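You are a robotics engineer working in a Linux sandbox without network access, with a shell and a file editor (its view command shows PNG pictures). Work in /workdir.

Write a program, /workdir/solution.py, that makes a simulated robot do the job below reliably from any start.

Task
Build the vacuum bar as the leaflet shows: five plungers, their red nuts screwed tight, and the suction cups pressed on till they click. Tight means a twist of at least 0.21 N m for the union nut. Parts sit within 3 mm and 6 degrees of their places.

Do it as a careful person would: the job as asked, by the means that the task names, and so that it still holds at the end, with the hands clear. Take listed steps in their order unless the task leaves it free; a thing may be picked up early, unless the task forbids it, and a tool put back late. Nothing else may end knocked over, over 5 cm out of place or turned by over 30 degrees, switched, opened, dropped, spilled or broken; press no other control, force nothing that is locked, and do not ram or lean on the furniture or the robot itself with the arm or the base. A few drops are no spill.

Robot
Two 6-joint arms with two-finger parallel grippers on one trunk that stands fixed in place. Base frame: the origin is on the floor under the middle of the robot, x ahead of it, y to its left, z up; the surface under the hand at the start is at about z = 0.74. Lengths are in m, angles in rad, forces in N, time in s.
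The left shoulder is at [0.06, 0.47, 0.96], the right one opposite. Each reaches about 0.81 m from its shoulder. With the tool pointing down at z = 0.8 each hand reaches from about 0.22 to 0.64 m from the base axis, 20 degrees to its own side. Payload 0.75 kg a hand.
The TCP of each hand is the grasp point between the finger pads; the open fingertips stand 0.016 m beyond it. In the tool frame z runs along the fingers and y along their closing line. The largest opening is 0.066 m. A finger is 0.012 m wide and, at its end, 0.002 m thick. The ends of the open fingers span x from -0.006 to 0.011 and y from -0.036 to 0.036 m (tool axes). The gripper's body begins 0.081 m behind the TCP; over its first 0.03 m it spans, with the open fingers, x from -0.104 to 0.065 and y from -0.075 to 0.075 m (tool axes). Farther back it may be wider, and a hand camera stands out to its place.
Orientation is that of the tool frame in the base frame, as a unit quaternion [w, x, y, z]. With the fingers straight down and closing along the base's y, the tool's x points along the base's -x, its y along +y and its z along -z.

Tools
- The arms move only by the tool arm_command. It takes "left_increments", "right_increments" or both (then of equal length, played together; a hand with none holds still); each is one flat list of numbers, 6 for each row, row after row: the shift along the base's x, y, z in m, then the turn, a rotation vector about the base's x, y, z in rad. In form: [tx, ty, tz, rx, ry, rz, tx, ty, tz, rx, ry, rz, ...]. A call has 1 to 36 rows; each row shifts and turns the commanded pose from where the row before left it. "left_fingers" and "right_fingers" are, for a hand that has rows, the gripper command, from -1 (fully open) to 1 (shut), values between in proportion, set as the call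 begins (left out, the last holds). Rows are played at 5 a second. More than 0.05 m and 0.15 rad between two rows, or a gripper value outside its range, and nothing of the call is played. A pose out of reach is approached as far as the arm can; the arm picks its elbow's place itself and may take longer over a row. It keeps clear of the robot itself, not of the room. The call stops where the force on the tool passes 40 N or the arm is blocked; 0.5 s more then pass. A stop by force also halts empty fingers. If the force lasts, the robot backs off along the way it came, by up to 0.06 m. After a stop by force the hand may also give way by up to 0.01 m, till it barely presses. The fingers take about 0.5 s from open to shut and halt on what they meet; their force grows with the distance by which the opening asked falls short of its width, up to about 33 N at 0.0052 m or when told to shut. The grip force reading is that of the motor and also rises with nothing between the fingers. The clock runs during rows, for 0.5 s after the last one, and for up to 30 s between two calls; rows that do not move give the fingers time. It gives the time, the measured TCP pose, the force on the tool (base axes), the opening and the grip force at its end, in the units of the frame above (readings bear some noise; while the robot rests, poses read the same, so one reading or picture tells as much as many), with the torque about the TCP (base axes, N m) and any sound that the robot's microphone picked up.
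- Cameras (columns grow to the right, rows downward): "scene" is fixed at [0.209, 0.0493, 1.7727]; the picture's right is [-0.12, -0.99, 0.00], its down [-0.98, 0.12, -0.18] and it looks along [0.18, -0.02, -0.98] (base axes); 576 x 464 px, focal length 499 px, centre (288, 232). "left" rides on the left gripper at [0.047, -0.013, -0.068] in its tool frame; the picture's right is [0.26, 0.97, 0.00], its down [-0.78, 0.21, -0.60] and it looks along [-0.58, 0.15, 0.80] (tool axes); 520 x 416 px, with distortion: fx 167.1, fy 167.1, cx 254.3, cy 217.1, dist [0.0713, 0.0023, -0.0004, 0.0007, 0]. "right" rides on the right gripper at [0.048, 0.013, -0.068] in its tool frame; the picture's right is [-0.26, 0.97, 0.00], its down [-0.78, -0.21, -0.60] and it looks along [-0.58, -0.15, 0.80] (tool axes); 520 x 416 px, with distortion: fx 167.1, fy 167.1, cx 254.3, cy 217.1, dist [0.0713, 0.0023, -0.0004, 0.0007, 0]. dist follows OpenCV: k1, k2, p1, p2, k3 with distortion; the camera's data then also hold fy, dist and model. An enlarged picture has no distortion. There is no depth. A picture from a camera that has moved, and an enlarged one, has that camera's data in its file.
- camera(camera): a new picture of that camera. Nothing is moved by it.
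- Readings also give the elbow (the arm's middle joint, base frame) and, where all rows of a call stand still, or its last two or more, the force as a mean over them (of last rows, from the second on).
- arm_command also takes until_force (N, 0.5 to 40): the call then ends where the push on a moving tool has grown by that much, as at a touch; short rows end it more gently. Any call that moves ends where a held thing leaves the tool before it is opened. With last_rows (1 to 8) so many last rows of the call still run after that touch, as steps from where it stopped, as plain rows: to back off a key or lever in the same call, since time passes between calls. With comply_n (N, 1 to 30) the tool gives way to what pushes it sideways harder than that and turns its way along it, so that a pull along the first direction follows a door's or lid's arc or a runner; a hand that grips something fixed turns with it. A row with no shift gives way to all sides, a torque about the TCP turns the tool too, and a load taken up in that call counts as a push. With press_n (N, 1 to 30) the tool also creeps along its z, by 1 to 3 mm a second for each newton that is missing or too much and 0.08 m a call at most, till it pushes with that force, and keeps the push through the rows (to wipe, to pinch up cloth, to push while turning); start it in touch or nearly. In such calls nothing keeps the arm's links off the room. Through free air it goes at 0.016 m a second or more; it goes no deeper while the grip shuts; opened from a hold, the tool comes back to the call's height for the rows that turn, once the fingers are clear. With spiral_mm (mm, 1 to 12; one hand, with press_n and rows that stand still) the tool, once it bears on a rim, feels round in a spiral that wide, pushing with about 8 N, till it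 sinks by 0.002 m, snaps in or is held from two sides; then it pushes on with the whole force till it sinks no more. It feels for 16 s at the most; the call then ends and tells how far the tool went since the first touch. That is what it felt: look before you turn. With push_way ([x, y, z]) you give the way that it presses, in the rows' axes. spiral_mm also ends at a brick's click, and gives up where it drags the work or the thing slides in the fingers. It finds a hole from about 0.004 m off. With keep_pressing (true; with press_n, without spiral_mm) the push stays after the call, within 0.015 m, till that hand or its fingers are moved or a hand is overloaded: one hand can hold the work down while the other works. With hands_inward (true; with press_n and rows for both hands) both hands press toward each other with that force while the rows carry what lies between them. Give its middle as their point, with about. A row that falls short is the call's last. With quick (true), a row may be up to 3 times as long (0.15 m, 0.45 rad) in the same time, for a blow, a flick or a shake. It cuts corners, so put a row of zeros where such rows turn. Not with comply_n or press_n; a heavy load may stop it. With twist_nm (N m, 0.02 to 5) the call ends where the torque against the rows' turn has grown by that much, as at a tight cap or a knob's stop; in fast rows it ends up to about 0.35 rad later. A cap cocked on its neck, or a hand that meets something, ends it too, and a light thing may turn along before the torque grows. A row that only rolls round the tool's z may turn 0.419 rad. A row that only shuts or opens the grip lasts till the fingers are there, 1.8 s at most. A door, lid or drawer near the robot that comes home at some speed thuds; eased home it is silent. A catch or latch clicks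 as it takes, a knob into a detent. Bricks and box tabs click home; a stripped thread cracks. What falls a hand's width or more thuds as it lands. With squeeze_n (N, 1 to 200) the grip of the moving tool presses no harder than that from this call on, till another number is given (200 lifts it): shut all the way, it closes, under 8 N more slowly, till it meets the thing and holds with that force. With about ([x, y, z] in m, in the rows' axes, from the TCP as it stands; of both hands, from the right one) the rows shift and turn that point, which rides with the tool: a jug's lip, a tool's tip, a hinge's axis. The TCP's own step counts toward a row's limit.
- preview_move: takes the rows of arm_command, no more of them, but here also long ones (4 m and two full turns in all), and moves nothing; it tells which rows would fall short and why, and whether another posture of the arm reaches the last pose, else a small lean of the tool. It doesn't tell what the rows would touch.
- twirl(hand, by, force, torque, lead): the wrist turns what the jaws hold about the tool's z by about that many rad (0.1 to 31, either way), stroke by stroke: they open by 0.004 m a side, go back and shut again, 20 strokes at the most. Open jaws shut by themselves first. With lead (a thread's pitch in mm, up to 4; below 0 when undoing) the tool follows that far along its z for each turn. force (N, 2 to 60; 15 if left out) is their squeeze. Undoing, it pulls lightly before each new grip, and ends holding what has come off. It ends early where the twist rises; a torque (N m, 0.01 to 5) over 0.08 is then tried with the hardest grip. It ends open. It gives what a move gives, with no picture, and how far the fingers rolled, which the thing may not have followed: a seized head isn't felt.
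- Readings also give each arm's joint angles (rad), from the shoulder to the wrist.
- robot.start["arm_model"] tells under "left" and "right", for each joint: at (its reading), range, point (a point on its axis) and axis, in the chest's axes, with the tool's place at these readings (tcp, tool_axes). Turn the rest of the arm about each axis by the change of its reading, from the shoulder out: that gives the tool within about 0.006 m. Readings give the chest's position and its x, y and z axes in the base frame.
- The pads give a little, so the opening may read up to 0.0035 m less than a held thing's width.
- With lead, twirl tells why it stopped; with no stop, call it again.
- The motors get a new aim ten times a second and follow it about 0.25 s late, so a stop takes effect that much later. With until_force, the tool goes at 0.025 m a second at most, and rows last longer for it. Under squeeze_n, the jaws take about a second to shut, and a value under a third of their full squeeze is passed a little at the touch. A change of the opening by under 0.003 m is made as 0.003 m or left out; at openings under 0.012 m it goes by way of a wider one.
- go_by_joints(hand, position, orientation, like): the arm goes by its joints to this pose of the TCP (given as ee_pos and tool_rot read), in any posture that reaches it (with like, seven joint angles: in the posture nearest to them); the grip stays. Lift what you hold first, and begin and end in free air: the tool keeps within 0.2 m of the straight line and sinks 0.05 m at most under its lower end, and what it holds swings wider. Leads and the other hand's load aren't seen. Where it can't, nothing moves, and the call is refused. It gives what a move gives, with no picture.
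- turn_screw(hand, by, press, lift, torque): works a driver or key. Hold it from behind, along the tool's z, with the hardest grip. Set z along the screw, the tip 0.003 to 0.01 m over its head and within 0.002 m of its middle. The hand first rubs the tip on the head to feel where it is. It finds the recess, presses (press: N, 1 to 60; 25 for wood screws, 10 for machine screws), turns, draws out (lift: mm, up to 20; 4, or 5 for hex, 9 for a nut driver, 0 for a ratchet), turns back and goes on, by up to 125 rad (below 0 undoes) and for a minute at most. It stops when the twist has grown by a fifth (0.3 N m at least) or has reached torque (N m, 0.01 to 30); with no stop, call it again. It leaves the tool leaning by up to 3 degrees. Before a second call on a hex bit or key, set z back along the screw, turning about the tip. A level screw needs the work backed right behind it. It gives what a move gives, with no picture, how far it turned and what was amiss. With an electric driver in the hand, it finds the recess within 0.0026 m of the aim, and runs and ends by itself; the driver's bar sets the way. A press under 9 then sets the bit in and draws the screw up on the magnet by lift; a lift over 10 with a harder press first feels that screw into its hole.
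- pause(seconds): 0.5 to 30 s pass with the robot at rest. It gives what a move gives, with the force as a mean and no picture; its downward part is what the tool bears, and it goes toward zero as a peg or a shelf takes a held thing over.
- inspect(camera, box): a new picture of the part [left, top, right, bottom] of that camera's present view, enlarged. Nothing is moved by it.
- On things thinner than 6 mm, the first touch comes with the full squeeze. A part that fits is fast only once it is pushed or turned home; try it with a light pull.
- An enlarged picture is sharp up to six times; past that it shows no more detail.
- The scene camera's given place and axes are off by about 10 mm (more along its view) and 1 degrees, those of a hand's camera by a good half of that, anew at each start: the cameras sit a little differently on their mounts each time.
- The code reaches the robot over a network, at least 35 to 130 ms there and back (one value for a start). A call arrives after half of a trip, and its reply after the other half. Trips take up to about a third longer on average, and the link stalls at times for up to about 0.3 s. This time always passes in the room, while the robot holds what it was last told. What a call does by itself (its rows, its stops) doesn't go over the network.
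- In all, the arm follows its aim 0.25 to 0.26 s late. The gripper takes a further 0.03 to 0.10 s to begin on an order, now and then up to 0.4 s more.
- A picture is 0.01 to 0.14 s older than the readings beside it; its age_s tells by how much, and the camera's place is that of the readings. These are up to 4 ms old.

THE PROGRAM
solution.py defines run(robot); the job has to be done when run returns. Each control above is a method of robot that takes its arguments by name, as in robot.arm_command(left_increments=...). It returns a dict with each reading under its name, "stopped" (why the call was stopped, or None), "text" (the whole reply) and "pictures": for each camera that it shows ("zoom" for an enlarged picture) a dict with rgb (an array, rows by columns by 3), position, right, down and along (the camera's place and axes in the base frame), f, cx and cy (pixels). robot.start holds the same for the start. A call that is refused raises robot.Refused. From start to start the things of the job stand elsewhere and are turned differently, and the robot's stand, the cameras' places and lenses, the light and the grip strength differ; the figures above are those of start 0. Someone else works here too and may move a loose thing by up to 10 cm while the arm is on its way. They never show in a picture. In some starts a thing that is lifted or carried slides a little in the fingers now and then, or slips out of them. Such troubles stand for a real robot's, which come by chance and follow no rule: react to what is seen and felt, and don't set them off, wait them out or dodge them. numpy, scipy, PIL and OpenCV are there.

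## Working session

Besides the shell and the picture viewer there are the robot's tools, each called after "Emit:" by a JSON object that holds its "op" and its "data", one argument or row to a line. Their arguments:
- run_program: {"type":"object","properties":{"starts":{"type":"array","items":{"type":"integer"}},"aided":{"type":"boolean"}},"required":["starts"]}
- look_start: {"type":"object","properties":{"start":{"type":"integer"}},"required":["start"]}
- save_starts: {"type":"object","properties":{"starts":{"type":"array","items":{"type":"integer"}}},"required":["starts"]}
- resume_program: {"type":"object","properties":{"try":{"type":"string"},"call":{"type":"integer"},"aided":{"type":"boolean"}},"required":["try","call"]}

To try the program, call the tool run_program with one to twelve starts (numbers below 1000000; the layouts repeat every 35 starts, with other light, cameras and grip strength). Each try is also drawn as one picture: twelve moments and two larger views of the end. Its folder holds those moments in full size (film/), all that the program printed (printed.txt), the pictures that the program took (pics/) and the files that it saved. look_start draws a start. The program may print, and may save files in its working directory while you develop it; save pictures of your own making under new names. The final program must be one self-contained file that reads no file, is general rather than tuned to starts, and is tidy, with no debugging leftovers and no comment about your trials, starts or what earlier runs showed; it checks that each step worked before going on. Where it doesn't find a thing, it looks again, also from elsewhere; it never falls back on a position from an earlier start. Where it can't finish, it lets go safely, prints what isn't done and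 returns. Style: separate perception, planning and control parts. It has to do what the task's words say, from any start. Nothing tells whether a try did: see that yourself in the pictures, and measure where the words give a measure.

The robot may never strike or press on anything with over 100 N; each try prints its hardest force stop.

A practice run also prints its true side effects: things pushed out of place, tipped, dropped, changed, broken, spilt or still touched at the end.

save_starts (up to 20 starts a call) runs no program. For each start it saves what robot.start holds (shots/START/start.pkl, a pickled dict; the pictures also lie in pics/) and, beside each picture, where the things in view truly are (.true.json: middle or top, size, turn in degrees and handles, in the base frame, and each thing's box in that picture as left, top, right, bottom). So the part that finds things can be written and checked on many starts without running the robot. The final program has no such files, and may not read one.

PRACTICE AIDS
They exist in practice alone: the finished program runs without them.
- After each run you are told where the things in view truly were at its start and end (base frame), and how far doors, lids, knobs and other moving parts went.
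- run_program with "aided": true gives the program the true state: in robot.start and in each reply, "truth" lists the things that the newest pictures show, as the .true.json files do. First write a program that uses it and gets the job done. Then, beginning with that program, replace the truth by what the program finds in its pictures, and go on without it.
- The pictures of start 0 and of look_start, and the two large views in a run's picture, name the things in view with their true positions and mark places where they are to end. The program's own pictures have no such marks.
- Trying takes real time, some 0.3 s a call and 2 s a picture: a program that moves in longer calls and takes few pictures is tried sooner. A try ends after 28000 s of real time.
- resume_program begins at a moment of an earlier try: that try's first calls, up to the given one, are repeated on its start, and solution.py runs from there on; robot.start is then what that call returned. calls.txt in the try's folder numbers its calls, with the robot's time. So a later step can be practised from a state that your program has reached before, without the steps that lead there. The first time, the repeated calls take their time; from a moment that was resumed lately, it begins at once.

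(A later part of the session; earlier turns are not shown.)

```bash
cd /workdir && cat src/h_world.py src/i_eye.py
```

```text
class Part:
    """A loose part. Its slots in the world's state hold x, y, its foot's level, and the table's height."""

    def __init__(self, shape, slots, axis):
        self.shape, self.slots, self.axis = shape, slots, axis

    def body(self, state):
        x, y, level, table = state[self.slots]
        return Body(self.shape, [x, y, table + level], self.axis)


class Fitting:
    """A part on a socket, its foot at some level above the bar."""

    def __init__(self, shape, stack, level):
        self.shape, self.stack, self.level, self.slots = shape, stack, level, stack.slots
        self.tilt = 0.0
        self.turned = 0.0  # how far it has been screwed down
        self.fast = False  # whether it is known to be home for good

    def body(self, state):
        return Body(self.shape, self.stack.foot(state) + self.level * UP)


class Stack:
    """A socket with all that is on it. Its slots hold the bar's x, y and yaw, and the table's height."""

    def __init__(self, slots, number):
        self.slots, self.number, self.parts = slots, number, []

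    @staticmethod
    def shape_of(parts):
        return SOCKET.carrying(tuple((part.shape, round(part.level, 4)) for part in parts)) if parts else SOCKET

    @property
    def shape(self):
        return self.shape_of(self.parts)

    @property
    def wanted(self):
        """The kind of part that goes on next, or None."""
        return (*ORDER, None)[len(self.parts)]

    def foot(self, state):
        x, y, yaw, table = state[self.slots]
        return [x, y, table + BAR_TOP] + (self.number - 2) * SOCKET_PITCH * heading(yaw)

    def body(self, state):
        return Body(self.shape, self.foot(state))

    def bearing(self, shape, level=None):
        """A part as it would sit on this socket: at a level, or else home."""
        return Fitting(shape, self, shape.home if level is None else level)


class World:
    """A Kalman filter over the errors of the arms and cameras and the places of the things.

    Each arm has a bias in its joints (offset, sag under load and scale), a camera that sits a
    little off its mount, and the rounding of its readings, which is drawn anew with each move.
    """
    OFFSET, BIAS, MOUNT, ROUNDING = slice(0, 6), slice(0, 18), slice(18, 24), slice(24, 30)
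    GATE = 20  # squared deviations beyond which a sighting is not of the thing expected

    def __init__(self, arms):
        self.arms = arms
        self.state, self.cover = np.zeros(0), np.zeros((0, 0))
        spread = np.r_[np.array([1.5, 1, 1.2, 3.2, 2.5, 3.5]) * DEG, np.array([0, 1, 3, 15, 15, 0]) * 1e-3,
                       np.array([10, 8, 8, 25, 18, 5]) * 1e-3, [7 * MM] * 3, [0.5 * DEG] * 3, [0.6e-3] * 6]
        self.slots = {name: self.extend(np.zeros(30), spread) for name in arms}
        self.table = self.extend([TABLE_Z], [1 * MM])[0]
        self.bar = self.extend([0.5, 0, np.pi / 2], [1, 1, 1])
        self.bar_known = self.bar_sure = False
        self.loose = []
        self.stacks = [Stack(np.r_[self.bar, self.table], number) for number in range(5)]
        self.floor_views = []  # (arm's name, joint angles, mask of the bare table) of each wide picture

    def extend(self, values, spread):
        slots = len(self.state) + np.arange(len(values))
        self.state, self.cover = np.r_[self.state, values], np.pad(self.cover, (0, len(values)))
        self.reset(slots, values, spread)
        return slots

    def reset(self, slots, values, spread):
        """Forgets all that was known of some quantities, and starts them afresh."""
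        self.state[slots] = values
        self.cover[slots, :] = self.cover[:, slots] = 0
        self.loosen(slots, spread)

    def loosen(self, slots, spread):
        self.cover[slots, slots] += np.square(spread)

    def add_part(self, body, spread):
        slots = self.extend(body.foot - self.table_z * UP, [spread, spread, 0])
        self.loose.append(Part(body.shape, np.r_[slots, self.table], body.axis))
        return self.loose[-1]

    def parts(self, shape):
        return [part for part in self.loose if part.shape is shape]

    def missing(self, shape):
        """How many parts of a kind are neither fitted nor known to lie anywhere."""
        fitted = sum(fitting.shape is shape for stack in self.stacks for fitting in stack.parts)
        return max(len(self.stacks) - fitted - len(self.parts(shape)), 0)

    def unsettle(self, thing, spread):
        """Allows for a thing having been moved."""
        self.loosen(thing.slots[:3], [spread, spread, spread / 0.2 * (thing not in self.loose)])

    @property
    def table_z(self):
        return self.state[self.table]

    def body(self, thing):
        return thing.body(self.state)

    def things(self):
        """All round things: the loose parts and the stacks."""
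        return self.loose + self.stacks * self.bar_known

    def bodies(self, without=()):
        return [self.body(thing) for thing in self.things() if thing not in without]

    def bar_frame(self):
        x, y, yaw = self.state[self.bar]
        return Pose([x, y, self.table_z], about_z(yaw))

    def note_move(self, name, travel):
        self.reset(self.slots[name][self.ROUNDING], 0, np.full(6, 0.6e-3))
        self.loosen(self.slots[name][self.OFFSET], np.array([5, 5, 5, 12, 10, 6]) * 1e-4 * np.sqrt(np.abs(travel)))

    def offsets(self, name):
        return self.state[self.slots[name][self.OFFSET]]

    def bias(self, name, angles):
        """How far the joints truly stand from their motors."""
        return np.sum(self.state[self.slots[name][self.BIAS]].reshape(3, 6) * self.arms[name].influences(angles), 0)

    def tilt_spread(self, name, angles):
        """By how much a hand may lean otherwise than it is thought to."""
        arm, own = self.arms[name], self.slots[name][self.BIAS]
        slopes = np.vstack(arm.influences(angles)[..., None] * arm.chain(angles)[2][:, :2])
        return float(np.sqrt(np.trace(slopes.T @ self.cover[np.ix_(own, own)] @ slopes)))

    def rounding(self, name):
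        return self.state[self.slots[name][self.ROUNDING]]

    def true_angles(self, name, angles):
        return angles + self.bias(name, angles) + self.rounding(name)

    def mount(self, name):
        return self.arms[name].mount.nudged(self.state[self.slots[name][self.MOUNT]])

    def tool(self, name, angles):
        return self.arms[name].pose(self.true_angles(name, angles))

    def camera(self, name, angles):
        return self.tool(name, angles) @ self.mount(name)

    def predict(self, name, angles, things):
        """Where a camera should see the marks of some things, and how that depends on the state.

        A sighting is (x / z, y / z, log z) in the camera's frame.
        """
        arm, own = self.arms[name], self.slots[name]
        tool, points, axes = arm.chain(self.true_angles(name, angles))
        camera, influences = tool @ self.mount(name), arm.influences(angles)
        sightings, slopes = [], []
        for thing in things:
            mark = self.body(thing).mark
            x, y, z = seen = camera.into(mark)
            z = max(z, 0.01)
            moves = np.zeros((len(self.state), 3))
            by_joint = np.cross(mark - points, axes) @ camera.R
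            by_bias = np.vstack(influences[..., None] * by_joint)
            moves[own] = np.r_[by_bias, -np.eye(3), np.cross(seen, np.eye(3)), by_joint]
            for slot in thing.slots:
                nudged = self.state.copy()
                nudged[slot] += 1e-5
                moves[slot] = (thing.body(nudged).mark - mark) @ camera.R / 1e-5
            sightings.append([x / z, y / z, np.log(z)])
            slopes.append(np.array([[1, 0, -x / z], [0, 1, -y / z], [0, 0, 1]]) @ moves.T / z)
        return np.ravel(sightings), np.vstack(slopes)

    def match(self, name, angles, things, fits):
        """The largest set of (thing, fit) pairs that agree with the estimate and with each other."""
        if not things or not fits:
            return []
        sightings, slopes = self.predict(name, angles, things)
        slopes = slopes[np.arange(len(slopes)) % 3 < 2]
        seen = np.array([fit.sighting[:2] for fit in fits])
        noise = 4 * np.mean([fit.spread[0] for fit in fits]) ** 2 * np.eye(2)
        alike = np.array([[thing.shape.name == fit.body.shape.name for fit in fits] for thing in things])

        def surprises(expected, cover):
            own = np.einsum("iaib->iab", cover.reshape(len(things), 2, -1, 2)) + noise
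            gaps = seen - expected[:, None]
            return np.where(alike, np.einsum("ija,iab,ijb->ij", gaps, np.linalg.inv(own), gaps), np.inf)

        def grow(i, j, expected, cover):
            pairs, cost, table = [], 0, surprises(expected, cover)
            while table[i, j] < self.GATE:
                pairs, cost, rows = pairs + [(i, j)], cost + table[i, j] - self.GATE, slice(2 * i, 2 * i + 2)
                gain = cover[:, rows] @ np.linalg.inv(cover[rows, rows] + noise)
                expected = expected + (gain @ (seen[j] - expected[i])).reshape(-1, 2)
                cover = cover - gain @ cover[rows]
                table = surprises(expected, cover)
                for taken_thing, taken_fit in pairs:
                    table[taken_thing] = table[:, taken_fit] = np.inf
                i, j = np.unravel_index(table.argmin(), table.shape)
            return cost, pairs

        start = sightings.reshape(-1, 3)[:, :2], slopes @ self.cover @ slopes.T
        _, best = min([grow(i, j, *start) for i, j in np.argwhere(surprises(*start) < self.GATE)], default=(0, []))
        return [(things[i], fits[j]) for i, j in best]

    def update(self, name, angles, pairs):
        """Takes in the (thing, fit) pairs of one picture."""
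        if not pairs:
            return
        things, fits = zip(*pairs)
        seen = np.concatenate([fit.sighting for fit in fits])
        noise = np.diag(np.concatenate([fit.spread for fit in fits]) ** 2)
        before = self.state
        for _ in range(3):
            expected, slopes = self.predict(name, angles, things)
            gain = np.linalg.solve(slopes @ self.cover @ slopes.T + noise, slopes @ self.cover).T
            self.state = before + gain @ (seen - expected + slopes @ (self.state - before))
        self.shrink(gain, slopes, noise)

    def take_mount(self, name, change, information):
        """Takes in a measurement of a camera's place on its hand."""
        slots = self.slots[name][self.MOUNT]
        slopes, noise = np.eye(len(self.state))[slots], np.linalg.inv(information)
        gain = np.linalg.solve(slopes @ self.cover @ slopes.T + noise, slopes @ self.cover).T
        self.state = self.state + gain @ (change - self.state[slots])
        self.shrink(gain, slopes, noise)

    def shrink(self, gain, slopes, noise):
        keep = np.eye(len(self.state)) - gain @ slopes
        self.cover = keep @ self.cover @ keep.T + gain @ noise @ gain.T


class Eye:
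    """Looks through one hand's camera, and tells the world what it sees."""
    GOOD, CLEAR = 0.38, 0.45  # the scores from which a fit is believed: of a known thing, of a new one
    REACH = 10 * MM  # how far from its expected place a thing is sought in a close look

    def __init__(self, robot, world, hand):
        self.robot, self.world, self.hand = robot, world, hand
        self.lens = hand.arm.wide_view
        self.gains = white_balance(self.lens)

    def wide(self):
        return View(self.robot.camera(camera=self.hand.name)["pictures"][self.hand.name], self.gains)

    def zoom(self, points, margin):
        """An enlarged picture of some points (camera's frame) and a margin round them."""
        points = np.asarray(points)
        pixels = self.lens.project(np.vstack([points + margin * way for way in (X, Y, -X, -Y)]))
        low, high, size = pixels.min(0), pixels.max(0), self.lens.size
        half = size / 2 * np.clip(np.max((high - low) / size), 1 / 6, 0.7)
        middle = np.clip((low + high) / 2, half, size - half)
        box = [int(round(value)) for value in np.r_[middle - half, middle + half]]
        return View(self.robot.inspect(camera=self.hand.name, box=box)["pictures"]["zoom"], self.gains)

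    def zoom_on(self, bodies, margin):
        ends = [body.point(height) for body in bodies for height in (0, body.shape.height)]
        return self.zoom(ends, max(body.shape.radius for body in bodies) + margin)

    def expected(self, thing):
        """The body of a thing, in the camera's frame."""
        return self.world.body(thing).seen_from(self.hand.camera)

    def in_hand(self):
        """What the fingers hold, in the camera's frame."""
        return [self.hand.held.seen_from(self.world.mount(self.hand.name))] if self.hand.held else []

    def screen(self, bodies=(), bar=True):
        """A test for the points behind the fingers, the bar or some bodies (all in the camera's frame)."""
        tests = [finger_shadow(self.world.mount(self.hand.name), self.hand.gap)] + [body.hides for body in bodies]
        if bar and self.world.bar_known:
            tests.append(bar_shadow(self.hand.camera.inverse() @ self.world.bar_frame()))
        return lambda points: np.any([test(points) for test in tests], axis=0)

    def screen_for(self, thing, more=()):
        """A test for the points of a thing that anything else hides."""
        camera, sight = self.hand.camera, unit(self.expected(thing).mark)
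        others = [body.seen_from(camera) for body in self.world.bodies([thing])]
        near = [body for body in others if length(cross(sight, body.mark)) < 0.06]
        return self.screen(near + self.in_hand() + list(more), bar=isinstance(thing, Part))

    def believable(self, fit, share=0.5):
        return fit is not None and fit.score > self.GOOD and fit.share > share

    def match(self, things, fits):
        return self.world.match(self.hand.name, self.hand.angles, things, fits)

    def tell(self, pairs):
        self.world.update(self.hand.name, self.hand.angles, pairs)

    def calibrate(self):
        """Measures the camera's place on the hand by the fingers, at two openings."""
        shots, nominal = [], self.hand.arm.mount
        for gap in (20 * MM, MAX_GAP):
            self.hand.grip(gap, rest=3)
            tips = nominal.into(np.vstack([finger_corners(self.hand.gap, side, back=20) for side in (-1, 1)]))
            shots += [(self.wide(), self.hand.gap), (self.zoom(tips, 14 * MM), self.hand.gap)]
        score, change, information = max((fit_mount(shots, nominal, np.r_[0, 0, depth, 0, 0, 0])
                                          for depth in (-12 * MM, 0, 12 * MM)), key=lambda fit: fit[0])
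        if score > 0.5:
            self.world.take_mount(self.hand.name, change, information / 4)
        return score > 0.5

    @property
    def doubt(self):
        """By how much the camera may lean otherwise than it is thought to."""
        return self.world.tilt_spread(self.hand.name, self.hand.angles)

    def locate_far(self, view, guesses, reach, hidden, lean_spread=0.0):
        """Locates a body whose distance is only as sure as the camera's lean."""
        doubt = self.doubt
        depth_spread = np.hypot(3 * MM, doubt * length(guesses[0].mark))
        return locate(view, guesses, reach, depth_spread, np.hypot(lean_spread, doubt), hidden)

    def scan(self):
        """Measures the known things in a wide view, and takes a closer look at any new ones."""
        world, view = self.world, self.wide()
        self.sight_bar(view)
        camera, hidden, colours = self.hand.camera, self.screen(self.in_hand()), view.colours
        leads = find_leads(view, camera, world.table_z)
        guesses = [resting(shape, camera, point, world.table_z, [(UP, 0)])[0]
                   for shape, point in leads if shape is not PLUNGER]
        fits = [self.locate_far(view, [guess.seen_from(camera)], 4 * MM, hidden) for guess in guesses]
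        fits = [fit for fit in fits if self.believable(fit, 0.8) and fit.score > self.CLEAR]
        self.tell(self.match(world.loose, fits))
        world.floor_views.append((self.hand.name, self.hand.angles, colours.table | colours.red | colours.blue))
        world.loose = [part for part in world.loose if not self.gone(part, view)]
        for fit in fits:
            if not self.explained(fit.body.shape, fit.body.point(fit.body.shape.spot)):
                self.adopt(fit)
        for shape, point in leads:
            in_the_way = length((point - self.hand.pose.p)[:2]) < 0.13
            if (world.missing(shape) or in_the_way) and not self.explained(shape, camera.into(point)):
                self.examine(shape, camera.into(point))

    def fit_stacks(self, place):
        """Looks for the stacks of a bar at some (x, y, yaw, table's level). Returns the fits, and how many failed."""
        world, hidden = self.world, self.screen(self.in_hand(), bar=False)
        state = world.state.copy()
        state[world.stacks[0].slots] = place
        guesses = [stack.body(state).seen_from(self.hand.camera) for stack in world.stacks]
        guesses = [guess for guess in guesses if Outline(self.lens, guess, hidden).share > 0.8]
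        if len(guesses) < 2:
            return [], 1
        view = self.zoom_on(guesses, 14 * MM)
        fits = [self.locate_far(view, [guess], 14 * MM, hidden) for guess in guesses]
        fits = [fit for fit in fits if self.believable(fit, 0.7)]
        return fits, len(guesses) - len(fits)

    def sight_bar(self, view):
        """Measures the bar by its stacks: where it should be, or else where its colours show in a wide view."""
        world = self.world
        place = world.state[world.stacks[0].slots]
        fits, failed = self.fit_stacks(place) if world.bar_known else ([], 1)
        if failed:
            steps = min(round(self.doubt / DEG), 4)
            rough = find_bar(view, self.hand.camera, world.table_z + np.arange(-steps, steps + 1) * 10 * MM)
            if rough is not None and length((rough - place) * [1, 1, 0.14, 1]) > 10 * MM:
                fits, place = max((fits, place), (self.fit_stacks(rough)[0], rough), key=lambda pair: len(pair[0]))
        if len(fits) > 1:
            if not world.bar_known or len(self.match(world.stacks, fits)) < max(2, len(fits) - 1):
                world.reset(world.bar, place[:3], [0.02, 0.02, 0.1])
            world.bar_known = world.bar_sure = True
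            self.tell(self.match(world.stacks, fits))

    def gone(self, part, view):
        """Whether the bare table shows where a part should be."""
        body = self.world.body(part)
        points = np.vstack([body.point(height) + 5 * MM * circle(6) for height in (5 * MM, body.shape.spot)])
        near = length(self.expected(part).mark) < 0.4
        return near and share_in(view, self.hand.camera, view.colours.table, points) == 1

    def explained(self, shape, point):
        """Whether a spot of colour (camera's frame) belongs to a known thing."""
        parts = self.world.loose + [part for stack in self.world.stacks for part in stack.parts]
        bodies = [self.expected(part) for part in parts if part.shape is shape] + self.in_hand()
        return any(length(cross(unit(point), body.point(body.shape.spot))) < 0.018 for body in bodies)

    def examine(self, shape, point):
        """Enlarges a spot of colour (camera's frame), and adopts the part if it is one, however it lies."""
        camera, table_z = self.hand.camera, self.world.table_z
        view, hidden = self.zoom([point], 55 * MM if shape is PLUNGER else 32 * MM), self.screen()
        ends = [(UP, 0)] + [(-UP, shape.height)] * (shape is not PLUNGER)
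        sides = [shape.on_side(azimuth) for azimuth in np.arange(0, 360, 10) * DEG]
        fits = []
        for poses, lean in ((ends, 0.0), (sides, 3 * DEG)):
            guesses = [body.seen_from(camera) for body in resting(shape, camera, camera.out(point), table_z, poses)]
            fits.append(self.locate_far(view, guesses, 4 * MM, hidden, lean))
        fits = [fit for fit in fits if self.believable(fit) and fit.score > self.CLEAR]
        if fits:
            self.adopt(max(fits, key=lambda fit: fit.score))

    def adopt(self, fit):
        """Enters a part that lies on the table into the world."""
        shape, camera = fit.body.shape, self.hand.camera
        seen = fit.body.placed_by(camera)
        if seen.lying:
            axis, level = shape.on_side(azimuth_of(seen.axis))
        else:
            axis, level = (UP, 0) if seen.axis[2] > 0 else (-UP, shape.height)
        mark = on_level(camera, fit.body.mark, self.world.table_z + level + shape.mark * axis[2])
        self.tell([(self.world.add_part(seen.moved(mark, axis), 0.05), fit)])

    def shows(self, thing):
        """Whether enough of a thing should be in view for measuring it."""
        return Outline(self.lens, self.expected(thing), self.screen_for(thing)).share > 0.35

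    def take(self, thing, fit):
        """Takes in a close fit. It has to be a clear one to show that a thing has moved."""
        if not self.believable(fit, 0.15):
            return False
        if not self.match([thing], [fit]):
            if fit.score * fit.share < 0.3:
                return False
            self.world.unsettle(thing, 10 * MM)
        self.tell([(thing, fit)])
        return True

    def sight(self, thing, view=None):
        """Measures a known thing closely. False if it isn't seen where it should be."""
        body, guess = self.world.body(thing), self.expected(thing)
        turns = np.arange(-2, 3) * 10 * DEG if body.lying else [0]
        guesses = [guess.moved(guess.mark, (about_z(turn) @ body.axis) @ self.hand.camera.R) for turn in turns]
        fit = locate(view or self.zoom_on([guess], self.REACH), guesses, self.REACH, 4 * MM, body.lying * 4 * DEG,
                     self.screen_for(thing))
        if body.lying and self.believable(fit, 0.15):
            thing.axis, _ = thing.shape.on_side(azimuth_of(self.hand.camera.R @ fit.body.axis))
        return self.take(thing, fit)

    def sight_held(self, view=None, blockers=()):
        """Measures how the held part sits in the fingers. False if it isn't seen there."""
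        mount, held = self.world.mount(self.hand.name), self.hand.held
        view = view or self.zoom_on(self.in_hand(), 8 * MM)
        hidden = self.screen([self.expected(thing) for thing in blockers], bar=False)
        forms = [held.squashed(share * Y) for share in ((0.06, 0.11, 0.16) if held.shape is CUP else (0,))]
        for turns, reach in (([0], 3 * MM), (np.arange(-40, 41, 8) * DEG, 9 * MM)):
            guesses = [form.placed_by(mount.inverse() @ Pose(np.zeros(3), np.eye(3)).turned(turn * Y, PINCH))
                       for turn in turns for form in forms]
            fit = locate(view, guesses, reach, reach / 2, 3 * DEG, hidden)
            if self.believable(fit, 0.25):
                self.hand.held = fit.body.placed_by(mount)
                return True
        return False

    def sight_both(self, stack):
        """Measures the held part and a stack in one picture. False unless the stack is seen."""
        view = self.zoom_on(self.in_hand() + [self.expected(stack)], 4 * MM)
        self.sight_held(view, [stack])
        return self.sight(stack, view)

    def sight_top(self, stack, highest):
        """Measures the level of the nut or cup that tops a stack. False if it isn't seen there."""
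        top, camera = stack.parts[-1], self.hand.camera
        shape, up = top.shape, camera.R[2]
        levels = np.arange(shape.home, highest + 6 * MM, 6 * MM)
        guesses = [self.expected(stack.bearing(shape, level)) for level in levels]
        view = self.zoom_on([self.expected(stack), guesses[-1]], self.REACH)
        fit = locate(view, guesses, self.REACH, 4 * MM, 4 * DEG * (shape is CUP), self.screen_for(stack))
        if not self.believable(fit, 0.25):
            return False
        foot = fit.body.foot
        top.level = camera.out(foot)[2] - self.world.body(stack).foot[2]
        top.tilt = angle_between(fit.body.axis, up)
        below = locate(view, [Body(stack.shape_of(stack.parts[:-1]), foot - top.level * up, up)], 4 * MM, 2 * MM,
                       hidden=self.screen_for(stack, [fit.body]))
        if self.believable(below, 0.25):
            outward = foot - (foot @ up) * up
            top.level = (foot * (below.body.foot @ outward) / (foot @ outward) - below.body.foot) @ up
        top.level = max(top.level, shape.home - MM)
        return self.take(top, fit)
```

```bash
cd /workdir && cat src/k_plan.py src/m_control.py
```

```text
# ======================================================================
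# Planning: grasps and obstacles
# ======================================================================

HEADROOM = 0.15  # above the table: what the hand and its load keep to on their way
FINGER_ROOM = 16 * MM  # by which the fingers open wider than a part
PINCH = np.array([2.5, 0, 11.5]) * MM  # where the fingers take a part, in the tool's frame


def pointing(azimuth, tilt):
    """The tool's axes with the fingers leaning toward an azimuth and the camera on the low side."""
    return about_z(azimuth) @ about_y(np.pi - tilt)


def grasp_of(shape, lean, pinch=PINCH):
    """A body in the tool's frame whose axis leans by some angle from the fingers'."""
    axis = -np.array([np.sin(lean), 0, np.cos(lean)])
    return Body(shape, pinch - shape.grip_height * axis, axis)


def lean_of(held):
    return float(np.arctan2(-held.axis[0], -held.axis[2]))


def hold_pose(held, target, closing):
    """The tool's pose that has a held body at the target, the fingers closing toward an azimuth."""
    R = axes_of(target.axis, heading(closing)) @ axes_of(held.axis, Y).T
    return Pose(target.foot - R @ held.foot, R)


def above_table(pose, table_z):
    """The pose, raised if the fingertips would touch the table."""
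    tips = pose.out(np.vstack([finger_corners(0, side, back=0) for side in (-1, 1)]))
    return pose.shifted(max(table_z + 0.8 * MM - tips[:, 2].min(), 0) * UP)


def block(xs, ys, zs, spacing):
    """Points that fill a box, given in millimetres."""
    lines = [np.linspace(low, high, int(np.ceil((high - low) / spacing)) + 1) for low, high in (xs, ys, zs)]
    return np.array(list(itertools.product(*lines))) * MM


def hand_points(camera_y):
    return np.vstack([block((-24, 24), (-77, 77), (-105, -81), 12),  # the fingers' rail
                      block((30, 63), (camera_y - 10, camera_y + 10), (-92, -81), 11),  # the camera's bracket
                      block((42, 60), (camera_y - 10, camera_y + 10), (-68, -68), 10),  # the camera
                      block((-104, -55), (-25, 25), (-140, -92), 13),  # the box opposite
                      block((-30, 30), (-30, 30), (-225, -105), 30)])


HAND_BODY = {"left": hand_points(-13), "right": hand_points(13)}


def finger_points(gap):
    points = np.vstack([block((max(-2 - 0.345 * back, -28), min(8 + 0.204 * back, 28)),
                              (0.09 * back, min(1.6 + 0.432 * back, 30)), (16 - back, 16 - back), 10)
                        for back in (0, 6, 12, 19, 27, 35, 44, 53, 62, 72, 84)]) + gap / 2 * Y
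    return np.vstack([points, points * [1, -1, 1]])


class Obstacles:
    """How high things stand on the table, cell by cell."""
    CELL, CORNER, SIZE = 2 * MM, np.array([0.0, -0.66]), (450, 720)
    MARGINS = np.array([4, 6, 8, 12, 16]) * MM
    FLAT_THINGS = 20 * MM  # the height taken for whatever else covers the table

    def __init__(self, table_z, ground, bodies):
        self.table_z = table_z
        self.heights = ground.copy()
        ring = circle(12)
        for body in bodies:
            for radius, height in body.shape.rims:
                middle = body.point(height)
                self.raise_to(middle + radius * ring, middle[2] + radius * length(body.axis[:2]) - table_z)
        self.ceilings = [np.maximum(cv2.dilate(self.heights, disc(margin / self.CELL)) + 0.4 * margin,
                                    cv2.dilate(self.heights, disc(0.5 * margin / self.CELL)) + margin)
                         for margin in self.MARGINS]

    @classmethod
    def cells(cls, points):
        """The rows and columns of some points."""
        cells = np.clip(np.round((points[..., :2] - cls.CORNER) / cls.CELL), 0, np.subtract(cls.SIZE, 1)).astype(int)
        return cells[..., 0], cells[..., 1]

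    @classmethod
    def grid(cls, z, stride=1):
        places = np.moveaxis(np.mgrid[:cls.SIZE[0]:stride, :cls.SIZE[1]:stride], 0, -1) * cls.CELL + cls.CORNER
        return np.dstack([places, np.full(places.shape[:2], z)])

    @classmethod
    def ground(cls, world):
        """The heights of the bar and of all that isn't a part; -1 where the table is bare."""
        coarse = cls.grid(world.table_z, 2)
        bare = np.zeros(coarse.shape[:2], bool)
        for name, angles, mask in world.floor_views:
            camera = world.camera(name, angles)
            near = ~bare & (np.linalg.norm(coarse - camera.p, axis=-1) < 0.45)
            bare[near] = share_in(world.arms[name].wide_view, camera, mask, coarse[near][:, None]) > 0
        covered = np.uint8(~bare).repeat(2, 0).repeat(2, 1)
        covered &= cv2.dilate(cv2.erode(covered, disc(14 * MM / cls.CELL)), disc(20 * MM / cls.CELL))
        along, beyond, _ = np.moveaxis(world.bar_frame().into(cls.grid(0)) * [1, -1, 1], -1, 0)
        inward = cv2.distanceTransform(covered, cv2.DIST_L2, 3) * cls.CELL
        leaflet = (beyond > 0.15) * (np.abs(along) < 0.35) * np.clip(2.5 * (inward - 20 * MM), 0, 0.25)
        heights = np.where(covered, cls.FLAT_THINGS + leaflet * world.bar_known, -1)
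        heights[(np.abs(np.abs(along) - 151 * MM) < 16 * MM) & (np.abs(beyond) < 46 * MM)] = cls.FLAT_THINGS
        heights[(np.abs(along) < 185 * MM) & (np.abs(beyond) < 21 * MM)] = BAR_TOP
        return heights.astype(np.float32)

    def raise_to(self, outline, height):
        rows, columns = self.cells(outline)
        patch = self.heights[rows.min():rows.max() + 1, columns.min():columns.max() + 1]
        corners = np.int32(np.c_[columns - columns.min(), rows - rows.min()])
        inside = cv2.fillConvexPoly(np.zeros(patch.shape, np.uint8), corners, 1) > 0
        patch[inside] = np.maximum(patch[inside], height)

    def clearance(self, name, poses, gap):
        """The margin by which a hand, in each of an array of poses, clears everything."""
        points = np.vstack([HAND_BODY[name], finger_points(gap)]) @ np.swapaxes(poses.R, -1, -2) + poses.p[:, None]
        cells, levels = self.cells(points), points[..., 2] - self.table_z
        passed = np.sum([np.all(levels > ceiling[cells], 1) for ceiling in self.ceilings], 0)
        over_table = np.maximum(levels[:, :len(HAND_BODY[name])].min(1) - 5 * MM, 0)
        return np.minimum(np.r_[0, self.MARGINS][passed], over_table)

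    def room(self):
        """Each cell's distance from the nearest thing or edge of the table."""
        return cv2.distanceTransform(np.uint8(self.heights < 0), cv2.DIST_L2, 3) * self.CELL


# ======================================================================
# Planning: which hand takes which part where
# ======================================================================

class Planner:
    """Weighs the ways of holding and carrying things."""
    LEANS = np.arange(-180, 180, 5) * DEG
    CLOSINGS = np.arange(-180, 180, 5) * DEG
    MAX_TILT = 52 * DEG
    REGRASP = 6.0  # the cost of setting a part down on the way
    HOPELESS = 1e3

    def __init__(self, world):
        self.world = world
        self.mapped, self.heights = None, None
        self.unrest = 0.0  # chance in the costs, so that a way that failed isn't chosen for ever
        self.chance = np.random.default_rng(0)

    @property
    def ground(self):
        known = len(self.world.floor_views), tuple(np.round(self.world.state[self.world.bar] / [1, 1, 5] / MM))
        if known != self.mapped:
            self.mapped, self.heights = known, Obstacles.ground(self.world)
        return self.heights

    def obstacles(self, without=(), more=()):
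        return Obstacles(self.world.table_z, self.ground, self.world.bodies(without) + list(more))

    def route(self, name, start, goal, held):
        """Joint angles that lead from above one pose to above another, over everything between."""
        arm = self.world.arms[name]
        ceiling = self.world.table_z + np.maximum(cv2.dilate(self.ground, disc(8)), HEADROOM)
        load = [held.foot, held.point(held.shape.height)] if held else []
        points = np.vstack([HAND_BODY[name], finger_points(MAX_GAP / 2)] + load)

        def over(pose):
            outer = pose.out(points)
            return arm.within_reach(pose.shifted(max(np.max(ceiling[Obstacles.cells(outer)] - outer[:, 2]), 0) * UP))

        first, last = arm.angles(over(start)), arm.angles(over(goal))
        path = np.linspace(first, last, int(np.max(np.abs(last - first) / [1, 1, 1, 2, 2, 2]) / 0.068) + 2)
        for angles in itertools.chain(path[1:-1], path[1:-1]):
            angles[:3] = arm.angles(over(arm.pose(angles)))[:3]
        return path

    def closings(self, body):
        return azimuth_of(body.axis) + np.array([-0.5, 0.5]) * np.pi if body.lying else self.CLOSINGS

    def costs(self, name, body, obstacles, rise, leans=LEANS, pinch=PINCH):
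        """The cost of holding a body, by lean and closing direction. The hand has to be able to rise from there."""
        arm, shape = self.world.arms[name], body.shape
        outer = np.array([axes_of(body.axis, heading(closing)) for closing in self.closings(body)])
        inner = np.array([axes_of(grasp_of(shape, lean).axis, Y).T for lean in leans])
        R = outer @ inner[:, None]
        poses = Pose(body.point(shape.grip_height) - R @ pinch, R)
        angles = arm.angles(poses)
        readings = angles - self.world.offsets(name)
        span = np.maximum(*(np.linalg.norm(arm.stretch(poses.shifted(step * UP)), axis=-1) for step in (0, rise)))
        tilt = np.arccos(np.clip(-R[..., 2, 2], -1, 1))
        usable = ((tilt < self.MAX_TILT) & (span < arm.reach) & (span > 0.2)
                  & (readings[..., 4] > 0.35) & (np.abs(readings[..., 3]) < 1.9)
                  & np.all((readings > arm.limits[:, 0] + 0.12) & (readings < arm.limits[:, 1] - [0.12, 0.04, *[0.12] * 4]), -1))
        clearance = np.zeros(usable.shape)
        gap = shape.grip_width + FINGER_ROOM
        clearance[usable] = obstacles.clearance(name, Pose(poses.p[usable], R[usable]), gap)
        cost = ((tilt / (28 * DEG)) ** 2 * np.where(R[..., 2, 0] > 0, 2, 1)
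                + 0.5 * readings[..., 3] ** 2 + 0.1 * readings[..., 5] ** 4 / 4
                + 5 * np.maximum(0.7 - readings[..., 4], 0) ** 2
                + np.maximum(1 + (span - arm.reach) / 0.025, 0) ** 2
                + 8 * (1 - clearance / Obstacles.MARGINS[-1]) ** 2
                + self.unrest * self.chance.random(usable.shape[0])[:, None])
        return np.where(clearance >= Obstacles.MARGINS[0], cost, np.inf)

    def task(self, target):
        """For a loose part, a part to be fitted or a resting body: the body, its obstacles and the rise."""
        if isinstance(target, Body):
            return target, self.obstacles(), 0.04
        if isinstance(target, Part):
            return self.world.body(target), self.obstacles([target]), 0.04
        return self.world.body(target), self.obstacles([target.stack]), target.stack.shape.height - target.level + 0.015

    def table(self, body, obstacles, rise):
        """The least cost of holding a body, by hand and lean."""
        return np.array([self.costs(name, body, obstacles, rise).min(1) for name in HANDS])

    def closing(self, name, target, lean):
        """The best closing direction for a hand that holds the target at a lean."""
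        body, obstacles, rise = self.task(target)
        costs = self.costs(name, body, obstacles, rise, [lean])[0]
        if np.isinf(costs.min()):
            raise Mishap(f"the {name} hand has no room for the {body.shape.name}")
        return self.closings(body)[costs.argmin()]

    def rests(self, shape, obstacles, lying):
        """Some bodies at free places where a part could be set down."""
        room, places = obstacles.room(), Obstacles.grid(self.world.table_z)
        far = np.array([np.linalg.norm((places - arm.shoulder)[..., :2], axis=-1) for arm in self.world.arms.values()])
        spots = []
        for distances in (far.max(0), far[0], far[1]):
            merit = np.where(room > 32 * MM, 2 * np.minimum(room, 0.06) - np.abs(distances - 0.42), -np.inf)
            for _ in range(4):
                if np.isfinite(merit.max()):
                    spots.append(places[np.unravel_index(merit.argmax(), merit.shape)])
                    merit[np.linalg.norm(places - spots[-1], axis=-1) < 0.06] = -np.inf
        poses = [(UP, 0)] + [shape.on_side(azimuth) for azimuth in np.arange(0, 360, 30) * DEG if lying]
        return [Body(shape, spot + level * UP - shape.height / 2 * axis * [1, 1, 0], axis)
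                for spot in spots for axis, level in poses]

    def nearest_rest(self, name, held):
        """The easiest place for a hand to get rid of what it holds."""
        obstacles = self.obstacles()
        rests = self.rests(held.shape, obstacles, lying=abs(lean_of(held)) > 45 * DEG)
        return min(rests, key=lambda body: self.costs(name, body, obstacles, 0.04, [lean_of(held)]).min())

    def next_move(self, shape, stacks):
        """What to carry next: (hand's name, lean, part, the fitting it becomes or the body it rests as)."""
        parts, obstacles = self.world.parts(shape), self.obstacles()
        fittings = [stack.bearing(shape) for stack in stacks]
        rests = self.rests(shape, obstacles, not all(self.world.body(part).upright for part in parts))
        targets = fittings + rests
        sources = np.array([self.table(*self.task(part)) for part in parts])
        tables = np.array([self.table(*self.task(fitting)) for fitting in fittings]
                          + [self.table(body, obstacles, 0.04) for body in rests])
        steps = np.array([(table + tables).min((1, 2)) for table in tables[len(fittings):]]).reshape(-1, len(targets))
        onward = np.full((len(targets), len(fittings)), np.inf)  # from each target on to each socket
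        np.fill_diagonal(onward, 0)
        for _ in range(3):
            onward[len(fittings):] = self.REGRASP + (steps[..., None] + onward).min(1)
        ways = (sources[:, None] + tables).min((2, 3))[..., None] + onward  # by part, first target and socket
        totals = np.minimum(ways.min(1), self.HOPELESS)
        pairs = [pair for pair in zip(*linear_sum_assignment(totals)) if totals[pair] < self.HOPELESS]
        if not pairs:
            raise Mishap(f"no {shape.name} can be brought to a free socket")
        part, socket = max(pairs, key=lambda pair: tables[pair[1]].min() - 0.3 * sources[pair[0]].min())
        target = ways[part, :, socket].argmin()
        hand, lean = np.unravel_index((sources[part] + tables[target]).argmin(), tables[target].shape)
        return HANDS[hand], self.LEANS[lean], parts[part], targets[target]

    def regrasp(self, fitting):
        """How to take hold of a part that isn't home on its socket: (hand's name, lean)."""
        costs = self.table(*self.task(fitting)) + self.table(*self.task(fitting.stack.bearing(fitting.shape)))
        hand, lean = np.unravel_index(costs.argmin(), costs.shape)
        return HANDS[hand], self.LEANS[lean]

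    def early_move(self):
        """Like next_move, for a part that the things on the bar would later put out of reach. None if there is none."""
        world = self.world
        finished = [world.body(stack.bearing(shape)) for stack in world.stacks for shape in ORDER]
        for part in world.parts(NUT) + world.parts(CUP):
            body = world.body(part)
            later = self.table(body, self.obstacles([part], finished), 0.04).min()
            if later < self.REGRASP:
                continue
            now, obstacles = self.table(*self.task(part)), self.obstacles(more=finished)
            rests = self.rests(part.shape, obstacles, not body.upright)
            ways = np.array([now + self.table(rest, obstacles, 0.04) for rest in rests])
            if rests and ways.min() < later - 1:
                rest, hand, lean = np.unravel_index(ways.argmin(), ways.shape)
                return HANDS[hand], self.LEANS[lean], part, rests[rest]
        return None

    def strokes(self, nut):
        """How to screw a nut down: (hand's name, grasp, the closing directions of one stroke)."""
        body, obstacles = self.world.body(nut.stack.bearing(NUT)), self.obstacles([nut.stack])
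        best = 0, None
        for name, lean in itertools.product(HANDS, np.arange(0, 51, 5) * DEG):
            pinch = PINCH if lean else PINCH * [0.3, 1, 1]
            usable = np.isfinite(self.costs(name, body, obstacles, 0.02, [lean], pinch)[0])
            for last in np.flatnonzero(usable & ~np.roll(usable, 1)):
                count = np.roll(usable, -last).argmin()
                merit = (count - 1) * (1 - lean / (100 * DEG))
                if merit > best[0]:
                    closings = self.CLOSINGS[last] + np.arange(count)[::-1] * (self.CLOSINGS[1] - self.CLOSINGS[0])
                    best = merit, (name, grasp_of(NUT, lean, pinch), closings)
        if best[1] is None:
            raise Mishap("no hand can turn the nut")
        return best[1]


# ======================================================================
# Control: one arm
# ======================================================================

class Hand:
    """Moves one arm. The poses that it takes and tells are true ones, as the world has them.

    The soft joints trail the pose that they are told, the aim: they sag under the arm's weight,
    and friction holds each one back till the aim leads it by a certain angle. The hand allows for both.
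    """
    SAG = np.array([0, -2.7, -1.6, -5.2, -3.9, 0]) * 1e-3  # radians for each N m of load
    FRICTION = np.array([1.9, 16, 4.8, 1.5, 2.8, 1.4]) * 1e-3  # the lead at which a joint follows
    ROWS_PER_CALL = 36

    def __init__(self, robot, world, name):
        self.robot, self.world, self.name = robot, world, name
        self.arm = world.arms[name]
        self.reply = robot.start
        self.held = None  # the body in the fingers, in the tool's frame
        self.guess_aim()

    # ---- readings

    def reading(self, key):
        return np.array(self.reply[f"{self.name}_{key}"])

    @property
    def angles(self):
        return self.reading("joint angles")[Arm.JOINTS] * self.arm.mirror

    @property
    def motors(self):
        """The joint readings, less their rounding as far as the camera has shown it."""
        return self.angles + self.world.rounding(self.name)

    @property
    def gap(self):
        return float(self.reading("finger_gap"))

    @property
    def pose(self):
        return self.world.tool(self.name, self.angles)

    @property
    def camera(self):
        return self.world.camera(self.name, self.angles)

    @property
    def twist(self):
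        """The torque with which the fingers turn something clockwise about the upright."""
        fingers = self.pose.R[:, 2]
        return float(self.reading("wrist_torque") @ fingers / fingers[2])

    def heard(self, *sounds):
        return any(sound in str(self.reply.get("heard", "")) for sound in sounds)

    def miss(self, pose, point=PINCH):
        """How far to the side a point of the tool is from where a pose would have it."""
        return length((pose.out(point) - self.pose.out(point))[:2])

    # ---- the aim

    def aim_for(self, motors):
        """The aim that brings the motors to some angles."""
        return self.arm.within_reach(self.arm.pose(motors + self.SAG * self.arm.load(motors) + self.lead), 4 * MM)

    def guess_aim(self):
        """At the start and after a stop, the robot aims so as to stay where it is."""
        self.lead = self.FRICTION * [0, 0.5, 0, 0, 0, 0]
        self.aim = self.aim_for(self.angles)
        self.doubt = 4.0  # the variance of the aim, as a multiple of that of a move's outcome
        self.moved_freely = False

    def learn(self):
        """After a move through free air, corrects the idea of the aim by where the motors have got to."""
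        if self.moved_freely:
            gain = self.doubt / (self.doubt + 1)
            self.aim, self.doubt = self.aim.toward(self.aim_for(self.motors), gain), gain
        self.moved_freely = False

    def command(self, rows, gap=None, **options):
        options[f"{self.name}_increments"] = [float(value) for value in np.ravel(rows)]
        if gap is not None:
            options[f"{self.name}_fingers"] = float(np.clip(1 - 2 * gap / MAX_GAP, -1, 1))
        before, self.reply = self.angles, self.robot.arm_command(**options)
        self.world.note_move(self.name, self.angles - before)

    def send(self, rows, **options):
        """Plays rows. False if they ended early: at the twist that was asked for, or for want of reach."""
        rows = np.round(rows, 4)
        for first in range(0, len(rows), self.ROWS_PER_CALL):
            self.command(rows[first:first + self.ROWS_PER_CALL], **options)
            stopped = self.reply["stopped"]
            if stopped or "out of reach" in self.reply["text"]:
                self.guess_aim()
                if stopped and "torque grew" not in stopped:
                    raise Mishap(f"the {self.name} arm stopped: {stopped}")
                return False
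        for row in rows:
            self.aim = Pose(self.aim.p + row[:3], rot(row[3:]) @ self.aim.R)
        return True

    # ---- moves

    def grip(self, gap, rest=3, **options):
        self.learn()
        self.send(np.zeros((rest, 6)), gap=gap, **options)

    def roll(self, angle, **options):
        """Turns the tool about its own axis, by the last joint alone."""
        self.learn()
        count = int(abs(angle) / 0.41) + 1
        return self.send([np.r_[0, 0, 0, self.aim.R[:, 2] * angle / count]] * count, **options)

    def play(self, path, rest=0, push=None, **options):
        """Follows a path of true joint angles. With a push (newtons, downward) it is to touch something."""
        self.learn()
        steps = [self.motors] + [angles - self.world.bias(self.name, angles) for angles in path]
        strain = self.arm.strain(steps[-1], -(push or 0) * UP)
        aim, rows = self.aim, []
        for before, after in zip(steps, steps[1:]):
            self.lead = np.clip(self.lead + 8 * (after - before) + strain, -self.FRICTION, self.FRICTION)
            last, aim = aim, self.aim_for(after + strain)
            step = last.step_to(aim)
            count = int(max(length(step[:3]) / 0.049, length(step[3:]) / 0.149)) + 1
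            rows += [step / count] * count
        self.doubt += 0.1 + min(length(steps[-1] - steps[0]), 0.6)
        done = self.send(rows + [np.zeros(6)] * rest, **options)
        self.moved_freely = done and push is None
        return done

    def relax(self):
        """Takes the load off the joints, where they are."""
        self.lead = self.lead / 2
        self.play([self.world.true_angles(self.name, self.angles)], push=0)

    def line(self, start, goal, pace=0.03):
        """Joint angles along a straight way, at most `pace` apart, and closer toward the end."""
        step = start.step_to(goal)
        count = int(1.5 * max(length(step[:3]) / pace, length(step[3:]) / 0.11)) + 1
        shares = np.sin(np.linspace(0, np.pi / 2, count + 1)[1:])
        return [self.arm.angles(self.arm.within_reach(start.toward(goal, share))) for share in shares]

    def move(self, pose, pace=0.03, **options):
        """Goes straight up or down to a pose, making up for any small miss to the side at the outset."""
        start = pose.shifted((self.pose.p[2] - pose.p[2]) * UP)
        return self.play(self.line(start, pose, pace), **options)

    def swivel(self, centre, angle, **options):
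        """Turns the tool clockwise about the upright through a point."""
        start = self.pose
        turns = np.linspace(0, -angle, int(abs(angle) / 0.125) + 2)[1:]
        return self.play([self.arm.angles(start.turned(turn * UP, centre)) for turn in turns], **options)

    def settle(self, pose, tolerance):
        """Goes to a pose that is near, in up to three goes."""
        for _ in range(3):
            if self.miss(pose) < tolerance and abs(self.pose.p[2] - pose.p[2]) < 1.5 * tolerance:
                break
            self.move(pose, 0.01)
```

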